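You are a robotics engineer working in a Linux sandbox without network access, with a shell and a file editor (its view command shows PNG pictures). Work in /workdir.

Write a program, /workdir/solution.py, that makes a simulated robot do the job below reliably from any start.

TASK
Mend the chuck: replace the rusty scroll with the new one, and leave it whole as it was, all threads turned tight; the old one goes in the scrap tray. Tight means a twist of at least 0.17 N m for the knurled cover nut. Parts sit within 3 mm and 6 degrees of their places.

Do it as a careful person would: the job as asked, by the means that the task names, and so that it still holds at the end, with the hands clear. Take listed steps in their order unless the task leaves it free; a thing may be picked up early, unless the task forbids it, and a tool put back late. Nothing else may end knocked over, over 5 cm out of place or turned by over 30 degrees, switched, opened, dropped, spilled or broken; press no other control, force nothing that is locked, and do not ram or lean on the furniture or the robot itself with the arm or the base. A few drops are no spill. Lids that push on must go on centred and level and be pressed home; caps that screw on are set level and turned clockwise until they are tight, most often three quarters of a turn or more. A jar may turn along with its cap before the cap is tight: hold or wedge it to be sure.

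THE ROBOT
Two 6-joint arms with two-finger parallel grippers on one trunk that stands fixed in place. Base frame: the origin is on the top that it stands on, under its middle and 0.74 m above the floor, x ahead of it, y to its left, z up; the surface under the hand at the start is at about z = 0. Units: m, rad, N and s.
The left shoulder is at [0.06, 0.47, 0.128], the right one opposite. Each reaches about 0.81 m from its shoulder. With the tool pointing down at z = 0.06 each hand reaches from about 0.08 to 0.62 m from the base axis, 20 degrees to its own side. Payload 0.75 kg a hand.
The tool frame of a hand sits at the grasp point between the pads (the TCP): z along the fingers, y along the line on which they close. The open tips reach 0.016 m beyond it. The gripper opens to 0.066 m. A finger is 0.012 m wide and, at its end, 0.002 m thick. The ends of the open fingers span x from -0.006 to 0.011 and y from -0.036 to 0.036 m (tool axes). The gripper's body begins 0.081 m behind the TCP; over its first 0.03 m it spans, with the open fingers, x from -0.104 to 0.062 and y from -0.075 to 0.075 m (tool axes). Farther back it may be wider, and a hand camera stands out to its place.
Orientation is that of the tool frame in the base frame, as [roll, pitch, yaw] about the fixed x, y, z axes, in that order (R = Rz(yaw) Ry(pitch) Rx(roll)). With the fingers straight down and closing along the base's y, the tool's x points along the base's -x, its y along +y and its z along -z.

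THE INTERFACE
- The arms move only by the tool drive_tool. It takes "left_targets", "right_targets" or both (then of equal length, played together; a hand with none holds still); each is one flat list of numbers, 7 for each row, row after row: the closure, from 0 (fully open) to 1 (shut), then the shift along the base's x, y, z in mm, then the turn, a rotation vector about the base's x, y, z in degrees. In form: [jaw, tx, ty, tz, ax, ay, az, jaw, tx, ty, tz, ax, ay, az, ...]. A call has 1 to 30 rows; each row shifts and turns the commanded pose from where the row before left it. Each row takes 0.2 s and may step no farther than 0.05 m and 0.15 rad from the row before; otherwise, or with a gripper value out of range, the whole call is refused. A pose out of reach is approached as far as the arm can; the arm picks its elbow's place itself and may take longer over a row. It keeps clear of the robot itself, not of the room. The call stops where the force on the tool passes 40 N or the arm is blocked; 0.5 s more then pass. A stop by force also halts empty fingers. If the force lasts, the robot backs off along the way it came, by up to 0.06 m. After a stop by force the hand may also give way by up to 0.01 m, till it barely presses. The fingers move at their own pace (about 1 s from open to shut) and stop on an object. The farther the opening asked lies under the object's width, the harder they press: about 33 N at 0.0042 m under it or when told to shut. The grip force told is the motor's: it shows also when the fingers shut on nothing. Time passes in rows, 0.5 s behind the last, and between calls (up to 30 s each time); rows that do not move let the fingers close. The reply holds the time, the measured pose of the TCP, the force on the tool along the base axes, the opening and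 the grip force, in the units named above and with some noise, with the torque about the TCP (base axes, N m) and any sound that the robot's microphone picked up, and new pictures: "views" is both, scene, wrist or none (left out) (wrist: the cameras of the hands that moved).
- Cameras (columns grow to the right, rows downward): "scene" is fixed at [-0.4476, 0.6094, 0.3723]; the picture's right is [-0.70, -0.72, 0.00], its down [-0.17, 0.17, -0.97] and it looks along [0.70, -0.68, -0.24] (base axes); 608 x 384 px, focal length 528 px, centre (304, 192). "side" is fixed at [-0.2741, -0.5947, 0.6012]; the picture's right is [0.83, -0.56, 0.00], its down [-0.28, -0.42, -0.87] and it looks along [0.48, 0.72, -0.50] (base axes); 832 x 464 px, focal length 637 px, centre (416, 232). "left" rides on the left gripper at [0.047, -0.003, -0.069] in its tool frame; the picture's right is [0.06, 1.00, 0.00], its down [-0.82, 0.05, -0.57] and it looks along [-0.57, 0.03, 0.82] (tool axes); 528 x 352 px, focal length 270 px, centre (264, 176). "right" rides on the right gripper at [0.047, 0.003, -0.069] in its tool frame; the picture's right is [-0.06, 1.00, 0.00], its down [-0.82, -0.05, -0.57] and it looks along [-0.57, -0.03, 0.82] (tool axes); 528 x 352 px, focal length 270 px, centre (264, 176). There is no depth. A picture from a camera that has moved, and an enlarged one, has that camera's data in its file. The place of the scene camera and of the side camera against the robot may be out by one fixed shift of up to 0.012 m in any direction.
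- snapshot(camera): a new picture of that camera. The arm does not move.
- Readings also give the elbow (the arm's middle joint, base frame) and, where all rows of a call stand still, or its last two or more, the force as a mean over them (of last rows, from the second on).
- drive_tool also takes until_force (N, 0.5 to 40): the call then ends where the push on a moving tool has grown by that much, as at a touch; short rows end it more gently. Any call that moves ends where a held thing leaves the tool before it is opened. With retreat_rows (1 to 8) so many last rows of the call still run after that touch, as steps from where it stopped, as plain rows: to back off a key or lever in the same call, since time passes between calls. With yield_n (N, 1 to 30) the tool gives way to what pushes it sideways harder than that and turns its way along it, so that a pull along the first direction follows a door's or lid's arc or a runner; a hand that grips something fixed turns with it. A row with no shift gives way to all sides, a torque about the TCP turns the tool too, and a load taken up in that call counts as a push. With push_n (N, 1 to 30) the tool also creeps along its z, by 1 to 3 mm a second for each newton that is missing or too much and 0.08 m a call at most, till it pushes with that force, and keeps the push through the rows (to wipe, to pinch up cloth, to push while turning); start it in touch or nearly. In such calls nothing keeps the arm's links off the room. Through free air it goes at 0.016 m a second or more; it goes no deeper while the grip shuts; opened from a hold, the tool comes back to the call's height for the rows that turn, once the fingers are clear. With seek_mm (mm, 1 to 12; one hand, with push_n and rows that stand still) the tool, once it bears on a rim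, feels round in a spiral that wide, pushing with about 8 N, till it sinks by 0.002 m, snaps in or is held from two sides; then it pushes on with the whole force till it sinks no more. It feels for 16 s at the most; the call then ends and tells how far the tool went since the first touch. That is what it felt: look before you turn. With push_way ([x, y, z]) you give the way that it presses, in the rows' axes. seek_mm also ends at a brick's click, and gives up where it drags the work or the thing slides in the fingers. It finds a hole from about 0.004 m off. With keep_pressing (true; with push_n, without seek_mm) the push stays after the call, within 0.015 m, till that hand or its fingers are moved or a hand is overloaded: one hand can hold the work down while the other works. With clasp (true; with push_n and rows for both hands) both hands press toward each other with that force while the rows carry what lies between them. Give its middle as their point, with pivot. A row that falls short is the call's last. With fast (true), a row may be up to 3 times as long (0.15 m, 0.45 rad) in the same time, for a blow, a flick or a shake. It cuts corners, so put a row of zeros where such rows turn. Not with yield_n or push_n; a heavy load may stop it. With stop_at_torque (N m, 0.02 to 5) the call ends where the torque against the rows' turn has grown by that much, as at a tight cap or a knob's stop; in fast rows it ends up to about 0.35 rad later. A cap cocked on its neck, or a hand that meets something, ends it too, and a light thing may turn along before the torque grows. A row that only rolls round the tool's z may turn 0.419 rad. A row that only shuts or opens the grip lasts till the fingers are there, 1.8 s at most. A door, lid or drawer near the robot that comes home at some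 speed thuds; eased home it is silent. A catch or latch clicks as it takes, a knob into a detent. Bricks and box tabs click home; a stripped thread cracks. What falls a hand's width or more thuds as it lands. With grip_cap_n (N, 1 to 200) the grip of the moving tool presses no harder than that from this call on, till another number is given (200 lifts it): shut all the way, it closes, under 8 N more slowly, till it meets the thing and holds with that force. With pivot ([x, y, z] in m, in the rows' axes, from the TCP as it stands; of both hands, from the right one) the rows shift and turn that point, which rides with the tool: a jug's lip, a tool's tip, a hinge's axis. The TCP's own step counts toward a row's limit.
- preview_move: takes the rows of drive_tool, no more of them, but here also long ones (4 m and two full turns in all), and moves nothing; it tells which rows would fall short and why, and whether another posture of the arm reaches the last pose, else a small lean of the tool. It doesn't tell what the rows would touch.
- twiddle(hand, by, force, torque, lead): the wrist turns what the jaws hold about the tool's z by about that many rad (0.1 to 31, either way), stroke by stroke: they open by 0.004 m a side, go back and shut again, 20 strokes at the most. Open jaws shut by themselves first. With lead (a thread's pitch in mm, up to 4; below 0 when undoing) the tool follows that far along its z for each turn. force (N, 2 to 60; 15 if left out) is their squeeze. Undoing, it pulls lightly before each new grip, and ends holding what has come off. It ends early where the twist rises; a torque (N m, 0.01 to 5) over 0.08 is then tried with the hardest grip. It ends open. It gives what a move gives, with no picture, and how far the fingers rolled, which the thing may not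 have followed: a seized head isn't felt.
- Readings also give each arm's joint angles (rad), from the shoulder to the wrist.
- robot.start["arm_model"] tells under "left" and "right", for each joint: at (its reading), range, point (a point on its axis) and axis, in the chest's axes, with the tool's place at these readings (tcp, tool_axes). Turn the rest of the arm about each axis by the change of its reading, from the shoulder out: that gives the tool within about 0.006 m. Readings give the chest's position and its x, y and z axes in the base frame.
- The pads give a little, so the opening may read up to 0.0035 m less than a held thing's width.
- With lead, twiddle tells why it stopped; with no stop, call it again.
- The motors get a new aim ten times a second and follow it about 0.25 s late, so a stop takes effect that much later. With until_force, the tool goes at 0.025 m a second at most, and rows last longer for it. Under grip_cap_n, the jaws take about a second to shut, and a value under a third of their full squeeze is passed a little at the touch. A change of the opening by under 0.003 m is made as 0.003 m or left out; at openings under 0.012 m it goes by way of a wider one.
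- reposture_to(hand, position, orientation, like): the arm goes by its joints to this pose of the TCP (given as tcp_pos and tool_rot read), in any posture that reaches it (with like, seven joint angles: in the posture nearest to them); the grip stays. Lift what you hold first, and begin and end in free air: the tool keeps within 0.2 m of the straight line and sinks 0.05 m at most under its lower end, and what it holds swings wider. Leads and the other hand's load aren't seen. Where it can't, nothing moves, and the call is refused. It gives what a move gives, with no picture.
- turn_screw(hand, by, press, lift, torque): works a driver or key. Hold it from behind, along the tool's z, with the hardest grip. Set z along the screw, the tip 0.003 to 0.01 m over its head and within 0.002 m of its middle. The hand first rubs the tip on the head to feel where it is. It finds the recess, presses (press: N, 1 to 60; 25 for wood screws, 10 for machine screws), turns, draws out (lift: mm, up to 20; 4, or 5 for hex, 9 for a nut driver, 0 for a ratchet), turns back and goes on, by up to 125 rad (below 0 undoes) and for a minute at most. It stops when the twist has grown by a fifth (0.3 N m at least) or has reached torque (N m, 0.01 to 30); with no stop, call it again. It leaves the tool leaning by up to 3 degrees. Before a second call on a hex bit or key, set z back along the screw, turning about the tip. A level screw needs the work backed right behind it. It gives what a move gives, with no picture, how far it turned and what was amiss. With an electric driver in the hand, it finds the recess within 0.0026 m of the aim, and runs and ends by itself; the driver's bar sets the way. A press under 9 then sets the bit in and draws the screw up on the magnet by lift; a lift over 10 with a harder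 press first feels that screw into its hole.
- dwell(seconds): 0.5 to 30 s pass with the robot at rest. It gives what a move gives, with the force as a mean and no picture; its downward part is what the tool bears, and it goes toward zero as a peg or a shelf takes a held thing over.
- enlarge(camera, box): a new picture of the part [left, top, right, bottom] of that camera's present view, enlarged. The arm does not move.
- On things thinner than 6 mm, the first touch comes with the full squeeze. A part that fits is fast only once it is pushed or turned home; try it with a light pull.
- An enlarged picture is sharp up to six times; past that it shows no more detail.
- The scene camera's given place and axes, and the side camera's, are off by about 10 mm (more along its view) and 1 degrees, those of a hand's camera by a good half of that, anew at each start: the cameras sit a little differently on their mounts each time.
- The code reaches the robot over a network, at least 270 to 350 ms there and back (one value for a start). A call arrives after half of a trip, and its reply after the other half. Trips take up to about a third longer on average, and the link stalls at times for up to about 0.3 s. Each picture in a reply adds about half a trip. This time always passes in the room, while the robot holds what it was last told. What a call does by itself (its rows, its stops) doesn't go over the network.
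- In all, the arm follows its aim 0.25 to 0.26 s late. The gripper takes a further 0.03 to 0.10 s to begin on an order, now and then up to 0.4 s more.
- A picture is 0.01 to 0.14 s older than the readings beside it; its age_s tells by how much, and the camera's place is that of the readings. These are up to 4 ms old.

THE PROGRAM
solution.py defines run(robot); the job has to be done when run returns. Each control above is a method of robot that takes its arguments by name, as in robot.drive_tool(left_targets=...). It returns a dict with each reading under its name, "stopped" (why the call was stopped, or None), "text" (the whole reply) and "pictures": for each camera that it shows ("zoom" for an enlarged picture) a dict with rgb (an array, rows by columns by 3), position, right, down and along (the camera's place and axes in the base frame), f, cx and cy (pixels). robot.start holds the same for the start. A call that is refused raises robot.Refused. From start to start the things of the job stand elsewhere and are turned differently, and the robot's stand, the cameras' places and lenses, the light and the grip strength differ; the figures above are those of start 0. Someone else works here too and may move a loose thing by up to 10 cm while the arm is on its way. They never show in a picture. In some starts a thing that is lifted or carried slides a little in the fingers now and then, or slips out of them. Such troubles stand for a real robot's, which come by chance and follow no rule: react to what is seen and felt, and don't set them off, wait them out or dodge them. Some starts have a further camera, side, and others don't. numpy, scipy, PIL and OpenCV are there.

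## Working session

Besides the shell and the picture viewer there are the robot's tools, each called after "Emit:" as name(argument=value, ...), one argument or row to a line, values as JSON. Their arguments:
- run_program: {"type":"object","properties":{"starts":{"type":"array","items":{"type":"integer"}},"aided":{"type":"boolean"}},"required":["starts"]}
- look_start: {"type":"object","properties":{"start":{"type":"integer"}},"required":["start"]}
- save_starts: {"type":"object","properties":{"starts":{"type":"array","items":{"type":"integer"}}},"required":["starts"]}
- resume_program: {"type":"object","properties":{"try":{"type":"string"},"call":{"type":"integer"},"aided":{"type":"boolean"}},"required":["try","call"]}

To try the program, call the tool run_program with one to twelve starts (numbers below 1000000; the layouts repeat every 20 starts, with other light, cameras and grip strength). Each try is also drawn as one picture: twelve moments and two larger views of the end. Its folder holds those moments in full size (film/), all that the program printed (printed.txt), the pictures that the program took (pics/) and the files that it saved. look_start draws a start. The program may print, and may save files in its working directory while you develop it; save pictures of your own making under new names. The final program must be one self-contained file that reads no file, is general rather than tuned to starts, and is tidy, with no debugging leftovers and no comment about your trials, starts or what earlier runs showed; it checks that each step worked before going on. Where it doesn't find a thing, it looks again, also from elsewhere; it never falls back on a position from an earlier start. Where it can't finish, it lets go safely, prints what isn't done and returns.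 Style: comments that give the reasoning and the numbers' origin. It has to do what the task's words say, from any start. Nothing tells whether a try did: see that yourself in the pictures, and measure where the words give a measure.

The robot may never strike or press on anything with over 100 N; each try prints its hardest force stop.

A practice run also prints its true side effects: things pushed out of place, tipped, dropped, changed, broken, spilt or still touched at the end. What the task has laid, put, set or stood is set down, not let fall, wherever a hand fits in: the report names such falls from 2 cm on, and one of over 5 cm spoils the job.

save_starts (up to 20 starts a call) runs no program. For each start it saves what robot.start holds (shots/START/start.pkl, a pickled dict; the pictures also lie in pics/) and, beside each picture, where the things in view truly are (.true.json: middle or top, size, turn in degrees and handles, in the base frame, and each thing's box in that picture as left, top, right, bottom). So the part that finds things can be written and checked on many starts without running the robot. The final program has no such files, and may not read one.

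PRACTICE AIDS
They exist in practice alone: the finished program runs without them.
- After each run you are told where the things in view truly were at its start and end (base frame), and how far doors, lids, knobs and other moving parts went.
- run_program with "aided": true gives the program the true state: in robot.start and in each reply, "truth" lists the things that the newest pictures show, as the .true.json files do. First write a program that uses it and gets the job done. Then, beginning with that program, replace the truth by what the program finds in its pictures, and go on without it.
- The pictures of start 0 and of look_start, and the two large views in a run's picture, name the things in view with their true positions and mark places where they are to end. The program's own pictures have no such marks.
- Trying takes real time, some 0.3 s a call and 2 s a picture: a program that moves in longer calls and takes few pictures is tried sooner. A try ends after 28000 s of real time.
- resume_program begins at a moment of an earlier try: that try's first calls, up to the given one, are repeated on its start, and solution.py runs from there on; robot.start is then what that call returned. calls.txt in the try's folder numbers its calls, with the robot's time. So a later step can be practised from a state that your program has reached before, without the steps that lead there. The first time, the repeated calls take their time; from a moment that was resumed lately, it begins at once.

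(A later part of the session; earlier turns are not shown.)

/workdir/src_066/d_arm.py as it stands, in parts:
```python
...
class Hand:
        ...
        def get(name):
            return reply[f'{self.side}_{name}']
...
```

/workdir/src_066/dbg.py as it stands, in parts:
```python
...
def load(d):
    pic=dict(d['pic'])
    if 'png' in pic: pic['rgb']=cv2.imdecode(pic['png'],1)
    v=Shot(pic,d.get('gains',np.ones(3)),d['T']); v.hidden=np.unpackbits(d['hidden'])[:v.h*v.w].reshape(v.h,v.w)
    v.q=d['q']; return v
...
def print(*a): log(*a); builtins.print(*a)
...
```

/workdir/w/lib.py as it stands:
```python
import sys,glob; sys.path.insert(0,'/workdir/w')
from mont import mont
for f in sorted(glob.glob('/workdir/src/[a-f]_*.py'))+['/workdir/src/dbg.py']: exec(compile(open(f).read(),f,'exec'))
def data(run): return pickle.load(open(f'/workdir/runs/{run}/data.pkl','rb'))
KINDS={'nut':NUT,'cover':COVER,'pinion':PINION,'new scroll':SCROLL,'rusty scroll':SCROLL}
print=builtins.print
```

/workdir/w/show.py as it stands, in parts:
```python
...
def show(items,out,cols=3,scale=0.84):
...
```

Emit:
run_program(
  starts=[1007,1008,1009,1010,1011,1012,1013,1014,1015,1016,1017,1018],
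)

```text
start 1007: the program ran to its end; ended at 2153 s after 1317 calls; force stops 0; side effects: none; picture: runs/066_start1007/film.png
truly, at the start (base frame, m): new scroll middle [0.143, -0.202, 0.016], turned 15.0 degrees; green back cover middle [0.17, 0.0, 0.1], turned -90.0 degrees; bevel pinion middle [0.226, 0.0, 0.077], turned 89.0 degrees; bevel pinion middle [0.142, 0.049, 0.077], turned -150.0 degrees; bevel pinion middle [0.142, -0.049, 0.077], turned 151.0 degrees; knurled cover nut middle [0.198, -0.048, 0.1], turned -90.0 degrees; knurled cover nut middle [0.198, 0.048, 0.1], turned -90.0 degrees; knurled cover nut middle [0.114, 0.0, 0.1], turned -90.0 degrees; scrap top [0.2, 0.28, 0.004], turned -90.0 degrees; leaflet middle [0.42, -0.051, 0.133], turned -93.0 degrees; scrap tray middle [0.2, 0.28, 0.016], turned -90.0 degrees
truly, at the end (base frame, m): new scroll middle [0.17, 0.0, 0.071], turned 81.0 degrees; green back cover middle [0.17, 0.001, 0.1], turned -90.0 degrees; bevel pinion middle [0.227, 0.0, 0.077], turned 91.0 degrees; bevel pinion middle [0.142, 0.05, 0.077], turned -150.0 degrees; bevel pinion middle [0.141, -0.049, 0.077], turned -30.0 degrees; knurled cover nut middle [0.198, -0.048, 0.1], turned -158.0 degrees; knurled cover nut middle [0.198, 0.048, 0.1], turned -152.0 degrees; knurled cover nut middle [0.114, 0.0, 0.1], turned 141.0 degrees; rusty scroll middle [0.201, 0.286, 0.02], turned -68.0 degrees; scrap top [0.2, 0.28, 0.004], turned -90.0 degrees; scrap tray middle [0.2, 0.28, 0.016], turned -90.0 degrees; lid middle [0.55, -0.56, 0.153], turned -90.0 degrees; box of nitrile gloves middle [0.53, 0.48, 0.033], turned -85.0 degrees; penetrating oil can middle [0.55, -0.56, 0.081], turned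 -90.0 degrees; leaflet middle [0.42, -0.051, 0.133], turned -93.0 degrees
The third nut slipped out of the fingers; looking for it.
The chuck is whole again with the new scroll, and the rusty one is in the scrap tray.

start 1008: the program ran to its end; ended at 1978 s after 1164 calls; force stops 0; side effects: none; picture: runs/066_start1008/film.png
truly, at the start (base frame, m): new scroll middle [0.258, -0.315, 0.016], turned -37.0 degrees; green back cover middle [0.17, -0.05, 0.1], turned -90.0 degrees; bevel pinion middle [0.226, -0.05, 0.077], turned 89.0 degrees; bevel pinion middle [0.142, -0.001, 0.077], turned -150.0 degrees; bevel pinion middle [0.142, -0.099, 0.077], turned 151.0 degrees; knurled cover nut middle [0.198, -0.098, 0.1], turned -90.0 degrees; knurled cover nut middle [0.198, -0.002, 0.1], turned -90.0 degrees; knurled cover nut middle [0.115, -0.05, 0.1], turned -90.0 degrees; scrap top [0.2, 0.23, 0.004], turned -90.0 degrees; leaflet middle [0.46, 0.001, 0.133], turned -82.0 degrees; scrap tray middle [0.2, 0.23, 0.016], turned -90.0 degrees
truly, at the end (base frame, m): new scroll middle [0.171, -0.05, 0.071], turned 22.0 degrees; green back cover middle [0.171, -0.05, 0.1], turned -90.0 degrees; bevel pinion middle [0.227, -0.049, 0.077], turned 91.0 degrees; bevel pinion middle [0.142, 0.0, 0.077], turned -151.0 degrees; bevel pinion middle [0.142, -0.099, 0.077], turned 152.0 degrees; knurled cover nut middle [0.198, -0.098, 0.1], turned 139.0 degrees; knurled cover nut middle [0.198, -0.002, 0.1], turned 30.0 degrees; knurled cover nut middle [0.115, -0.05, 0.1], turned -81.0 degrees; rusty scroll middle [0.201, 0.23, 0.02], turned -69.0 degrees; scrap top [0.2, 0.23, 0.004], turned -90.0 degrees; scrap tray middle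 [0.2, 0.23, 0.016], turned -90.0 degrees; box of nitrile gloves middle [0.53, 0.43, 0.033], turned -85.0 degrees; lid middle [0.55, -0.61, 0.153], turned -90.0 degrees
The chuck is whole again with the new scroll, and the rusty one is in the scrap tray.

start 1009: the program ran to its end; ended at 2022 s after 1206 calls; force stops 0; side effects: none; picture: runs/066_start1009/film.png
truly, at the start (base frame, m): new scroll middle [0.18, -0.218, 0.016], turned -102.0 degrees; green back cover middle [0.17, 0.0, 0.1], turned -90.0 degrees; bevel pinion middle [0.226, 0.0, 0.077], turned 89.0 degrees; bevel pinion middle [0.142, 0.049, 0.077], turned -150.0 degrees; bevel pinion middle [0.142, -0.049, 0.077], turned 151.0 degrees; knurled cover nut middle [0.198, -0.048, 0.1], turned -90.0 degrees; knurled cover nut middle [0.198, 0.048, 0.1], turned -90.0 degrees; knurled cover nut middle [0.114, 0.0, 0.1], turned -90.0 degrees; scrap top [0.2, 0.28, 0.004], turned -90.0 degrees; leaflet middle [0.447, 0.054, 0.133], turned -79.0 degrees; scrap tray middle [0.2, 0.28, 0.016], turned -90.0 degrees
truly, at the end (base frame, m): new scroll middle [0.17, 0.0, 0.071], turned -49.0 degrees; green back cover middle [0.171, 0.0, 0.1], turned -90.0 degrees; bevel pinion middle [0.227, 0.0, 0.077], turned 90.0 degrees; bevel pinion middle [0.142, 0.05, 0.077], turned -150.0 degrees; bevel pinion middle [0.142, -0.049, 0.077], turned 150.0 degrees; knurled cover nut middle [0.198, -0.048, 0.1], turned 155.0 degrees; knurled cover nut middle [0.198, 0.048, 0.1], turned -76.0 degrees; knurled cover nut middle [0.114, 0.0, 0.1], turned -108.0 degrees; rusty scroll middle [0.198, 0.279, 0.02], turned -64.0 degrees; scrap top [0.202, 0.278, 0.004], turned -90.0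 degrees; scrap tray middle [0.202, 0.278, 0.016], turned -90.0 degrees; lid middle [0.55, -0.56, 0.153], turned -90.0 degrees; box of nitrile gloves middle [0.53, 0.48, 0.033], turned -85.0 degrees; penetrating oil can middle [0.55, -0.56, 0.081], turned -90.0 degrees
The chuck is whole again with the new scroll, and the rusty one is in the scrap tray.

start 1010: the program ran to its end; ended at 1973 s after 1221 calls; force stops 0; side effects: none; picture: runs/066_start1010/film.png
truly, at the start (base frame, m): new scroll middle [0.214, -0.189, 0.016], turned 118.0 degrees; green back cover middle [0.17, 0.0, 0.1], turned -90.0 degrees; bevel pinion middle [0.226, 0.0, 0.077], turned 89.0 degrees; bevel pinion middle [0.142, 0.049, 0.077], turned -150.0 degrees; bevel pinion middle [0.142, -0.049, 0.077], turned 151.0 degrees; knurled cover nut middle [0.198, -0.048, 0.1], turned -90.0 degrees; knurled cover nut middle [0.198, 0.048, 0.1], turned -90.0 degrees; knurled cover nut middle [0.114, 0.0, 0.1], turned -90.0 degrees; scrap top [0.2, 0.28, 0.004], turned -90.0 degrees; leaflet middle [0.472, 0.084, 0.133], turned -102.0 degrees; scrap tray middle [0.2, 0.28, 0.016], turned -90.0 degrees; box of nitrile gloves middle [0.53, 0.48, 0.033], turned -85.0 degrees
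truly, at the end (base frame, m): new scroll middle [0.17, -0.001, 0.071], turned 173.0 degrees; green back cover middle [0.171, 0.0, 0.1], turned -90.0 degrees; bevel pinion middle [0.227, -0.001, 0.077], turned 90.0 degrees; bevel pinion middle [0.142, 0.05, 0.077], turned -150.0 degrees; bevel pinion middle [0.142, -0.049, 0.077], turned 150.0 degrees; knurled cover nut middle [0.198, -0.048, 0.1], turned 86.0 degrees; knurled cover nut middle [0.198, 0.048, 0.1], turned -1.0 degrees; knurled cover nut middle [0.114, 0.0, 0.1], turned -106.0 degrees; rusty scroll middle [0.198, 0.284, 0.02], turned -66.0 degrees; scrap top [0.2, 0.28, 0.004], turned -90.0 degrees; scrap tray middle [0.2, 0.28, 0.016], turned -90.0 degrees; lid middle [0.55, -0.56, 0.153], turned -90.0 degrees; box of nitrile gloves middle [0.53, 0.48, 0.033], turned -85.0 degrees; penetrating oil can middle [0.55, -0.56, 0.081], turned -90.0 degrees; leaflet middle [0.472, 0.084, 0.133], turned -102.0 degrees
The chuck is whole again with the new scroll, and the rusty one is in the scrap tray.

start 1011: the program ran to its end; ended at 2068 s after 1228 calls; force stops 0; side effects: none; picture: runs/066_start1011/film.png
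truly, at the start (base frame, m): new scroll middle [0.098, -0.245, 0.016], turned -179.0 degrees; green back cover middle [0.17, 0.0, 0.1], turned -90.0 degrees; bevel pinion middle [0.226, 0.0, 0.077], turned 89.0 degrees; bevel pinion middle [0.142, 0.049, 0.077], turned -150.0 degrees; bevel pinion middle [0.142, -0.049, 0.077], turned 151.0 degrees; knurled cover nut middle [0.198, -0.048, 0.1], turned -90.0 degrees; knurled cover nut middle [0.198, 0.048, 0.1], turned -90.0 degrees; knurled cover nut middle [0.114, 0.0, 0.1], turned -90.0 degrees; scrap top [0.2, 0.28, 0.004], turned -90.0 degrees; leaflet middle [0.431, -0.058, 0.133], turned -73.0 degrees; scrap tray middle [0.2, 0.28, 0.016], turned -90.0 degrees
truly, at the end (base frame, m): new scroll middle [0.17, 0.0, 0.071], turned 137.0 degrees; green back cover middle [0.17, 0.001, 0.1], turned -90.0 degrees; bevel pinion middle [0.227, 0.001, 0.077], turned 90.0 degrees; bevel pinion middle [0.142, 0.05, 0.077], turned -151.0 degrees; bevel pinion middle [0.142, -0.049, 0.077], turned 150.0 degrees; knurled cover nut middle [0.198, -0.048, 0.1], turned 129.0 degrees; knurled cover nut middle [0.198, 0.048, 0.1], turned -119.0 degrees; knurled cover nut middle [0.114, 0.0, 0.1], turned -99.0 degrees; rusty scroll middle [0.201, 0.279, 0.02], turned -65.0 degrees; scrap top [0.2, 0.28, 0.004], turned -90.0 degrees; scrap tray middle [0.2, 0.28, 0.016], turned -90.0 degrees; lid middle [0.55, -0.56, 0.153], turned -90.0 degrees; box of nitrile gloves middle [0.53, 0.48, 0.033], turned -85.0 degrees; penetrating oil can middle [0.55, -0.56, 0.081], turned -90.0 degrees; leaflet middle [0.431, -0.058, 0.133], turned -73.0 degrees
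The chuck is whole again with the new scroll, and the rusty one is in the scrap tray.

start 1012: the program ran to its end; ended at 1918 s after 1148 calls; force stops 0; side effects: none; picture: runs/066_start1012/film.png
truly, at the start (base frame, m): new scroll middle [0.16, -0.34, 0.016], turned 170.0 degrees; green back cover middle [0.12, -0.1, 0.1], turned -90.0 degrees; bevel pinion middle [0.176, -0.1, 0.077], turned 89.0 degrees; bevel pinion middle [0.092, -0.051, 0.077], turned -150.0 degrees; bevel pinion middle [0.092, -0.149, 0.077], turned 151.0 degrees; knurled cover nut middle [0.148, -0.148, 0.1], turned -90.0 degrees; knurled cover nut middle [0.148, -0.052, 0.1], turned -90.0 degrees; knurled cover nut middle [0.064, -0.1, 0.1], turned -90.0 degrees; scrap top [0.15, 0.18, 0.004], turned -90.0 degrees; box of nitrile gloves middle [0.48, 0.38, 0.033], turned -85.0 degrees; leaflet middle [0.351, -0.187, 0.133], turned -96.0 degrees; lid middle [0.5, -0.66, 0.153], turned -90.0 degrees; penetrating oil can middle [0.5, -0.66, 0.081], turned -90.0 degrees
truly, at the end (base frame, m): new scroll middle [0.12, -0.1, 0.071], turned -139.0 degrees; green back cover middle [0.12, -0.099, 0.1], turned -90.0 degrees; bevel pinion middle [0.177, -0.099, 0.077], turned 90.0 degrees; bevel pinion middle [0.092, -0.052, 0.077], turned -150.0 degrees; bevel pinion middle [0.091, -0.149, 0.077], turned 150.0 degrees; knurled cover nut middle [0.148, -0.148, 0.1], turned 93.0 degrees; knurled cover nut middle [0.148, -0.052, 0.1], turned -158.0 degrees; knurled cover nut middle [0.064, -0.1, 0.1], turned 76.0 degrees; rusty scroll middle [0.151, 0.18, 0.02], turned -82.0 degrees; scrap top [0.15, 0.178, 0.004], turned -90.0 degrees; leaflet middle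 [0.351, -0.187, 0.133], turned -96.0 degrees; box of nitrile gloves middle [0.48, 0.38, 0.033], turned -85.0 degrees; scrap tray middle [0.15, 0.178, 0.016], turned -90.0 degrees; lid middle [0.5, -0.66, 0.153], turned -90.0 degrees; penetrating oil can middle [0.5, -0.66, 0.081], turned -90.0 degrees
The chuck is whole again with the new scroll, and the rusty one is in the scrap tray.

start 1013: the program ran to its end; ended at 2081 s after 1264 calls; force stops 0; side effects: none; picture: runs/066_start1013/film.png
truly, at the start (base frame, m): new scroll middle [0.116, -0.3, 0.016], turned 123.0 degrees; green back cover middle [0.17, 0.0, 0.1], turned -90.0 degrees; bevel pinion middle [0.226, 0.0, 0.077], turned 89.0 degrees; bevel pinion middle [0.142, 0.049, 0.077], turned -150.0 degrees; bevel pinion middle [0.142, -0.049, 0.077], turned 151.0 degrees; knurled cover nut middle [0.198, -0.048, 0.1], turned -90.0 degrees; knurled cover nut middle [0.198, 0.048, 0.1], turned -90.0 degrees; knurled cover nut middle [0.114, 0.0, 0.1], turned -90.0 degrees; scrap top [0.2, 0.28, 0.004], turned -90.0 degrees; leaflet middle [0.473, -0.019, 0.133], turned -98.0 degrees; scrap tray middle [0.2, 0.28, 0.016], turned -90.0 degrees
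truly, at the end (base frame, m): new scroll middle [0.17, 0.0, 0.071], turned 151.0 degrees; green back cover middle [0.171, 0.0, 0.1], turned -90.0 degrees; bevel pinion middle [0.227, 0.001, 0.077], turned -90.0 degrees; bevel pinion middle [0.142, 0.05, 0.077], turned -151.0 degrees; bevel pinion middle [0.142, -0.049, 0.077], turned -30.0 degrees; knurled cover nut middle [0.198, -0.048, 0.1], turned 138.0 degrees; knurled cover nut middle [0.198, 0.048, 0.1], turned -5.0 degrees; knurled cover nut middle [0.114, 0.0, 0.1], turned 103.0 degrees; rusty scroll middle [0.201, 0.282, 0.02], turned -72.0 degrees; scrap top [0.201, 0.279, 0.004], turned -90.0 degrees; scrap tray middle [0.201, 0.279, 0.016], turned -90.0 degrees; box of nitrile gloves middle [0.53, 0.48, 0.033], turned -85.0 degrees; lid middle [0.55, -0.56, 0.153], turned -90.0 degrees; penetrating oil can middle [0.55, -0.56, 0.081], turned -90.0 degrees
The chuck is whole again with the new scroll, and the rusty one is in the scrap tray.

start 1014: the program ran to its end; ended at 2023 s after 1261 calls; force stops 0; side effects: none; picture: runs/066_start1014/film.png
truly, at the start (base frame, m): new scroll middle [0.091, -0.283, 0.016], turned -45.0 degrees; green back cover middle [0.17, 0.0, 0.1], turned -90.0 degrees; bevel pinion middle [0.226, 0.0, 0.077], turned 89.0 degrees; bevel pinion middle [0.142, 0.049, 0.077], turned -150.0 degrees; bevel pinion middle [0.142, -0.049, 0.077], turned 151.0 degrees; knurled cover nut middle [0.198, -0.048, 0.1], turned -90.0 degrees; knurled cover nut middle [0.198, 0.048, 0.1], turned -90.0 degrees; knurled cover nut middle [0.114, 0.0, 0.1], turned -90.0 degrees; scrap top [0.2, 0.28, 0.004], turned -90.0 degrees; leaflet middle [0.418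, -0.1, 0.133], turned -82.0 degrees; scrap tray middle [0.2, 0.28, 0.016], turned -90.0 degrees
truly, at the end (base frame, m): new scroll middle [0.17, -0.001, 0.071], turned 53.0 degrees; green back cover middle [0.17, 0.0, 0.1], turned -90.0 degrees; bevel pinion middle [0.227, 0.0, 0.077], turned 90.0 degrees; bevel pinion middle [0.142, 0.049, 0.077], turned -151.0 degrees; bevel pinion middle [0.142, -0.049, 0.077], turned 150.0 degrees; knurled cover nut middle [0.198, -0.048, 0.1], turned 114.0 degrees; knurled cover nut middle [0.198, 0.048, 0.1], turned -147.0 degrees; knurled cover nut middle [0.114, 0.0, 0.1], turned 71.0 degrees; rusty scroll middle [0.196, 0.282, 0.02], turned -71.0 degrees; scrap top [0.201, 0.279, 0.004], turned -90.0 degrees; scrap tray middle [0.201, 0.279, 0.016], turned -90.0 degrees; box of nitrile gloves middle [0.53, 0.48, 0.033], turned -85.0 degrees; lid middle [0.55, -0.56, 0.153], turned -90.0 degrees; leaflet middle [0.418, -0.1, 0.133], turned -82.0 degrees; penetrating oil can middle [0.55, -0.56, 0.081], turned -90.0 degrees
The rusty scroll slipped out of the fingers; looking for it.
The chuck is whole again with the new scroll, and the rusty one is in the scrap tray.

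start 1015: the program ran to its end; ended at 1981 s after 1180 calls; force stops 0; side effects: none; picture: runs/066_start1015/film.png
truly, at the start (base frame, m): new scroll middle [0.244, -0.27, 0.016], turned 144.0 degrees; green back cover middle [0.17, -0.1, 0.1], turned -90.0 degrees; bevel pinion middle [0.226, -0.1, 0.077], turned 89.0 degrees; bevel pinion middle [0.142, -0.051, 0.077], turned -150.0 degrees; bevel pinion middle [0.142, -0.149, 0.077], turned 151.0 degrees; knurled cover nut middle [0.198, -0.148, 0.1], turned -90.0 degrees; knurled cover nut middle [0.198, -0.052, 0.1], turned -90.0 degrees; knurled cover nut middle [0.114, -0.1, 0.1], turned -90.0 degrees; scrap top [0.2, 0.18, 0.004], turned -90.0 degrees; leaflet middle [0.434, -0.15, 0.133], turned -89.0 degrees; scrap tray middle [0.2, 0.18, 0.016], turned -90.0 degrees; lid middle [0.55, -0.66, 0.153], turned -90.0 degrees; penetrating oil can middle [0.55, -0.66, 0.081], turned -90.0 degrees
truly, at the end (base frame, m): new scroll middle [0.17, -0.1, 0.071], turned -170.0 degrees; green back cover middle [0.171, -0.099, 0.1], turned -90.0 degrees; bevel pinion middle [0.227, -0.1, 0.077], turned 90.0 degrees; bevel pinion middle [0.142, -0.051, 0.077], turned -151.0 degrees; bevel pinion middle [0.142, -0.149, 0.077], turned 150.0 degrees; knurled cover nut middle [0.198, -0.148, 0.1], turned 112.0 degrees; knurled cover nut middle [0.198, -0.052, 0.1], turned 171.0 degrees; knurled cover nut middle [0.115, -0.1, 0.1], turned 140.0 degrees; rusty scroll middle [0.2, 0.181, 0.02], turned -77.0 degrees; scrap top [0.201, 0.178, 0.004], turned -90.0 degrees; leaflet middle [0.434, -0.15, 0.133], turned -89.0 degrees; scrap tray middle [0.201, 0.178, 0.016], turned -90.0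 degrees; box of nitrile gloves middle [0.53, 0.38, 0.033], turned -85.0 degrees; lid middle [0.55, -0.66, 0.153], turned -90.0 degrees
The chuck is whole again with the new scroll, and the rusty one is in the scrap tray.

start 1016: the program ran to its end; ended at 2033 s after 1198 calls; force stops 0; side effects: none; picture: runs/066_start1016/film.png
truly, at the start (base frame, m): new scroll middle [0.223, -0.261, 0.016], turned -87.0 degrees; green back cover middle [0.17, -0.05, 0.1], turned -90.0 degrees; bevel pinion middle [0.226, -0.05, 0.077], turned 89.0 degrees; bevel pinion middle [0.142, -0.001, 0.077], turned -150.0 degrees; bevel pinion middle [0.142, -0.099, 0.077], turned 151.0 degrees; knurled cover nut middle [0.198, -0.098, 0.1], turned -90.0 degrees; knurled cover nut middle [0.198, -0.002, 0.1], turned -90.0 degrees; knurled cover nut middle [0.114, -0.05, 0.1], turned -90.0 degrees; scrap top [0.2, 0.23, 0.004], turned -90.0 degrees; leaflet middle [0.439, -0.028, 0.133], turned -102.0 degrees; scrap tray middle [0.2, 0.23, 0.016], turned -90.0 degrees; lid middle [0.55, -0.61, 0.153], turned -90.0 degrees
truly, at the end (base frame, m): new scroll middle [0.17, -0.05, 0.071], turned -43.0 degrees; green back cover middle [0.169, -0.05, 0.1], turned -90.0 degrees; bevel pinion middle [0.227, -0.05, 0.077], turned 90.0 degrees; bevel pinion middle [0.142, 0.0, 0.077], turned -150.0 degrees; bevel pinion middle [0.141, -0.099, 0.077], turned 150.0 degrees; knurled cover nut middle [0.198, -0.098, 0.1], turned 80.0 degrees; knurled cover nut middle [0.198, -0.002, 0.1], turned -94.0 degrees; knurled cover nut middle [0.115, -0.05, 0.1], turned 51.0 degrees; rusty scroll middle [0.201, 0.228, 0.02], turned -71.0 degrees; scrap top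 [0.2, 0.23, 0.004], turned -90.0 degrees; scrap tray middle [0.2, 0.23, 0.016], turned -90.0 degrees; box of nitrile gloves middle [0.53, 0.43, 0.033], turned -85.0 degrees; lid middle [0.55, -0.61, 0.153], turned -90.0 degrees; penetrating oil can middle [0.55, -0.61, 0.081], turned -90.0 degrees
The chuck is whole again with the new scroll, and the rusty one is in the scrap tray.

start 1017: the program ran to its end; ended at 2066 s after 1249 calls; force stops 0; side effects: none; picture: runs/066_start1017/film.png
truly, at the start (base frame, m): new scroll middle [0.094, -0.259, 0.016], turned 82.0 degrees; green back cover middle [0.17, -0.1, 0.1], turned -90.0 degrees; bevel pinion middle [0.226, -0.1, 0.077], turned 89.0 degrees; bevel pinion middle [0.142, -0.051, 0.077], turned -150.0 degrees; bevel pinion middle [0.142, -0.149, 0.077], turned 151.0 degrees; knurled cover nut middle [0.198, -0.148, 0.1], turned -90.0 degrees; knurled cover nut middle [0.198, -0.052, 0.1], turned -90.0 degrees; knurled cover nut middle [0.115, -0.1, 0.1], turned -90.0 degrees; scrap top [0.2, 0.18, 0.004], turned -90.0 degrees; box of nitrile gloves middle [0.53, 0.38, 0.033], turned -85.0 degrees; leaflet middle [0.447, -0.114, 0.133], turned -93.0 degrees; scrap tray middle [0.2, 0.18, 0.016], turned -90.0 degrees
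truly, at the end (base frame, m): new scroll middle [0.17, -0.1, 0.071], turned 135.0 degrees; green back cover middle [0.17, -0.099, 0.1], turned -90.0 degrees; bevel pinion middle [0.142, -0.05, 0.077], turned -150.0 degrees; bevel pinion middle [0.142, -0.149, 0.077], turned 150.0 degrees; knurled cover nut middle [0.198, -0.148, 0.1], turned 11.0 degrees; knurled cover nut middle [0.198, -0.052, 0.1], turned 173.0 degrees; knurled cover nut middle [0.115, -0.1, 0.1], turned -97.0 degrees; rusty scroll middle [0.199, 0.181, 0.02], turned -74.0 degrees; scrap top [0.2, 0.179, 0.004], turned -90.0 degrees; scrap tray middle [0.2, 0.179, 0.016], turned -90.0 degrees; leaflet middle [0.447, -0.114, 0.133], turned -93.0 degrees; box of nitrile gloves middle [0.53, 0.38, 0.033], turned -85.0 degrees; lid middle [0.55, -0.66, 0.153], turned -90.0 degrees
The chuck is whole again with the new scroll, and the rusty one is in the scrap tray.

start 1018: the program ran to its end; ended at 1961 s after 1189 calls; force stops 0; side effects: none; picture: runs/066_start1018/film.png
truly, at the start (base frame, m): new scroll middle [0.181, -0.22, 0.016], turned -99.0 degrees; green back cover middle [0.17, 0.0, 0.1], turned -90.0 degrees; bevel pinion middle [0.226, 0.0, 0.077], turned 89.0 degrees; bevel pinion middle [0.142, 0.049, 0.077], turned -150.0 degrees; bevel pinion middle [0.142, -0.049, 0.077], turned 151.0 degrees; knurled cover nut middle [0.198, -0.048, 0.1], turned -90.0 degrees; knurled cover nut middle [0.198, 0.048, 0.1], turned -90.0 degrees; knurled cover nut middle [0.114, 0.0, 0.1], turned -90.0 degrees; scrap top [0.2, 0.28, 0.004], turned -90.0 degrees; leaflet middle [0.421, 0.057, 0.133], turned -85.0 degrees; scrap tray middle [0.2, 0.28, 0.016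], turned -90.0 degrees; box of nitrile gloves middle [0.53, 0.48, 0.033], turned -85.0 degrees
truly, at the end (base frame, m): new scroll middle [0.17, 0.0, 0.071], turned -45.0 degrees; green back cover middle [0.17, 0.0, 0.1], turned -89.0 degrees; bevel pinion middle [0.227, 0.0, 0.077], turned 90.0 degrees; bevel pinion middle [0.142, 0.05, 0.077], turned -150.0 degrees; bevel pinion middle [0.141, -0.049, 0.077], turned 150.0 degrees; knurled cover nut middle [0.198, -0.048, 0.1], turned 141.0 degrees; knurled cover nut middle [0.198, 0.048, 0.1], turned -117.0 degrees; knurled cover nut middle [0.114, 0.0, 0.1], turned -81.0 degrees; rusty scroll middle [0.197, 0.284, 0.02], turned -68.0 degrees; scrap top [0.2, 0.28, 0.004], turned -90.0 degrees; scrap tray middle [0.2, 0.28, 0.016], turned -90.0 degrees; lid middle [0.55, -0.56, 0.153], turned -90.0 degrees; box of nitrile gloves middle [0.53, 0.48, 0.033], turned -85.0 degrees; leaflet middle [0.421, 0.057, 0.133], turned -85.0 degrees; penetrating oil can middle [0.55, -0.56, 0.081], turned -90.0 degrees
The chuck is whole again with the new scroll, and the rusty one is in the scrap tray.
```

```bash
cd /workdir; ls runs/066_start1013 runs/066_start1013/film; ls runs/066_start1013/pics | wc -l; ls runs/066_start1013/pics | tail -30; cat w/show.py
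```

```text
runs/066_start1013:
calls.txt
film
film.png
pics
printed.txt
solution.py

runs/066_start1013/film:
00_0s.png
01_61s.png
02_120s.png
03_206s.png
04_322s.png
05_497s.png
06_684s.png
07_892s.png
08_1099s.png
09_1360s.png
10_1688s.png
11_2081s.png
182
805_zoom.json
805_zoom.png
812_right.json
812_right.png
816_right.json
816_right.png
828_zoom.json
828_zoom.png
831_zoom.json
831_zoom.png
846_zoom.json
846_zoom.png
852_right.json
852_right.png
855_right.json
855_right.png
869_right.json
869_right.png
871_right.json
871_right.png
893_right.json
893_right.png
896_right.json
896_right.png
908_zoom.json
908_zoom.png
912_zoom.json
912_zoom.png
932_zoom.json
932_zoom.png
exec(open('/workdir/w/lib.py').read())
def show(items,out,cols=3,scale=0.84):
    ims=[]
    for run,ids in items:
        D,x=data(run)
        for i in ids:
            d=D[i]; im=cv2.imdecode(d['pic']['png'],1)[...,::-1].copy(); im=cv2.resize(im,(528,352))
            cv2.putText(im,'%s %d %s z%.0f'%(run[-3:],i,d['tag'],d['tool'][2,3]*1000),(5,18),0,0.55,(0,255,255),2); ims.append(cv2.resize(im,None,fx=scale,fy=scale,interpolation=cv2.INTER_AREA))
    while len(ims)%cols: ims.append(ims[0]*0)
    cv2.imwrite(out,np.vstack([np.hstack(ims[i:i+cols]) for i in range(0,len(ims),cols)]))
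if __name__=='__main__':
    show([(a.split(':')[0],[int(i) for i in a.split(':')[1].split(',')]) for a in sys.argv[1:]],'/workdir/w/show.png')
```

View /workdir/runs/066_start1013/film.png

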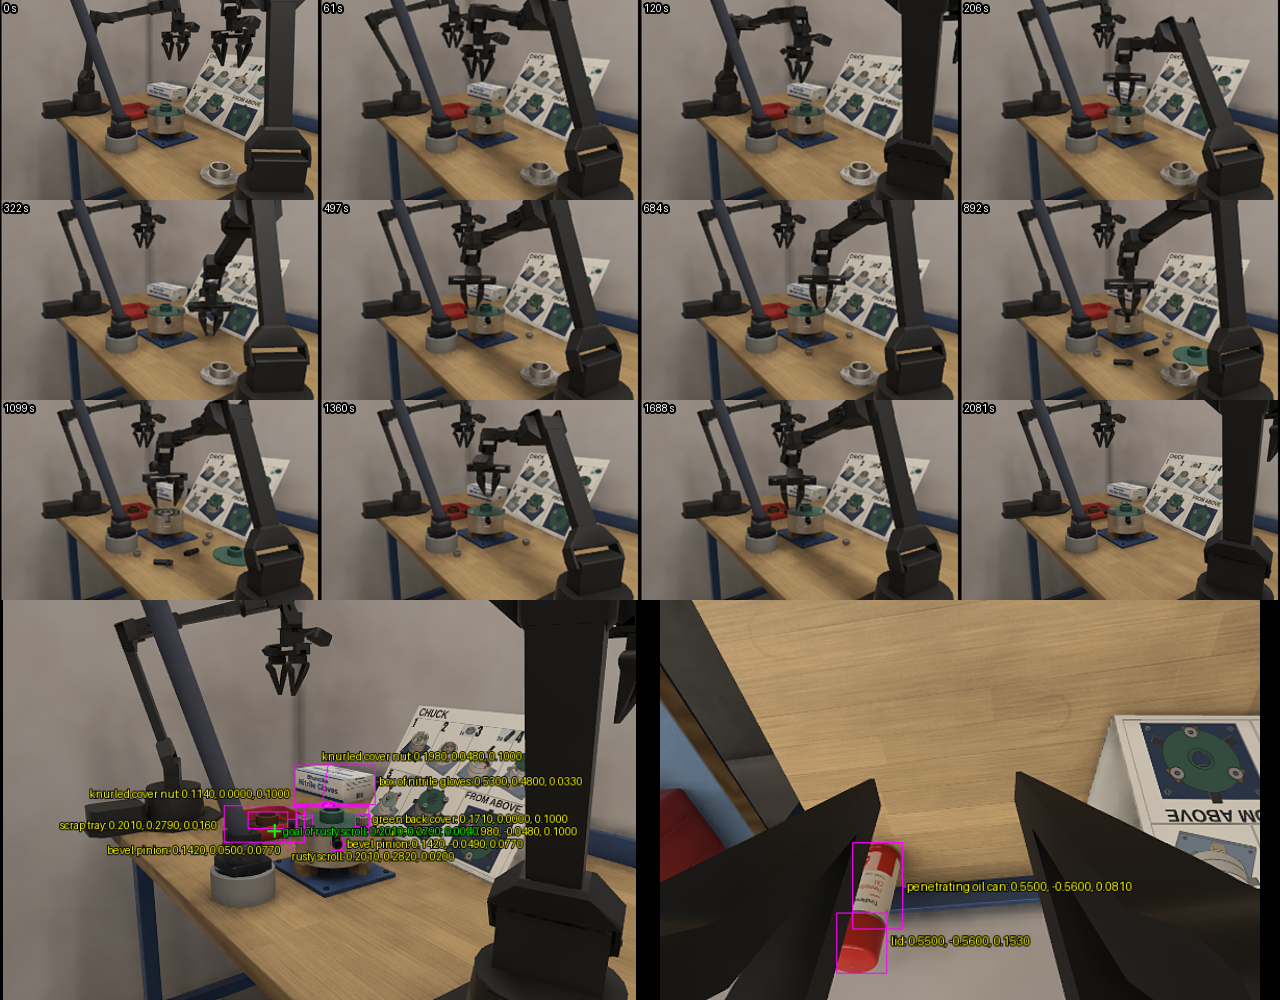

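```bash
cd /workdir && python3 - <<'EOF'
import glob,json,cv2,numpy as np,re
rows=[]
for s,c in ((1007,(0.17,0)),(1013,(0.17,0)),(1017,(0.17,-0.1))):
    fs=sorted(glob.glob(f'runs/066_start{s}/pics/*_right.png'),key=lambda f:int(re.findall(r'(\d+)_right',f)[0]))
    sel=[]
    for f in fs:
        j=json.load(open(f[:-4]+'.json'))
        p=j.get('position')
        n=int(re.findall(r'(\d+)_right',f)[0])
        if n>560 and np.hypot(p[0]-c[0],p[1]-c[1])<0.13 and p[2]<0.23: sel.append((n,f,p))
    print(s,[(n,np.round(p,2).tolist()) for n,f,p in sel])
    ims=[]
    for n,f,p in sel[:8]:
        im=cv2.imread(f); cv2.putText(im,f'{s} {n}',(5,20),0,0.7,(0,255,255),2); ims.append(cv2.resize(im,None,fx=0.62,fy=0.62,interpolation=cv2.INTER_AREA))
    while len(ims)<8: ims.append(ims[0]*0)
    rows+= [np.hstack(ims[:4]),np.hstack(ims[4:])]
cv2.imwrite('w/show.png',np.vstack(rows))
EOF
```

```text
1007 [(668, [0.16, -0.04, 0.21]), (693, [0.15, -0.04, 0.15]), (699, [0.15, -0.04, 0.19]), (753, [0.29, -0.0, 0.18]), (797, [0.11, 0.11, 0.18]), (849, [0.1, -0.11, 0.18]), (868, [0.14, -0.04, 0.2]), (883, [0.14, -0.04, 0.2]), (1031, [0.16, 0.02, 0.21]), (1167, [0.08, -0.04, 0.21]), (1382, [0.16, -0.08, 0.21])]
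1013 [(663, [0.17, -0.05, 0.21]), (684, [0.17, -0.06, 0.17]), (687, [0.17, -0.05, 0.21]), (721, [0.17, -0.05, 0.19]), (762, [0.3, -0.01, 0.17]), (812, [0.12, 0.1, 0.18]), (852, [0.12, -0.11, 0.18]), (871, [0.16, -0.05, 0.21]), (893, [0.16, -0.05, 0.21]), (1029, [0.17, 0.01, 0.22]), (1200, [0.09, -0.05, 0.21]), (1328, [0.17, -0.09, 0.21])]
1017 [(654, [0.15, -0.14, 0.21]), (687, [0.16, -0.14, 0.18]), (738, [0.29, -0.1, 0.18]), (782, [0.11, 0.01, 0.19]), (834, [0.11, -0.2, 0.19]), (851, [0.15, -0.14, 0.21]), (877, [0.15, -0.13, 0.21]), (1007, [0.17, -0.08, 0.21]), (1126, [0.09, -0.14, 0.21]), (1315, [0.16, -0.18, 0.21])]
```

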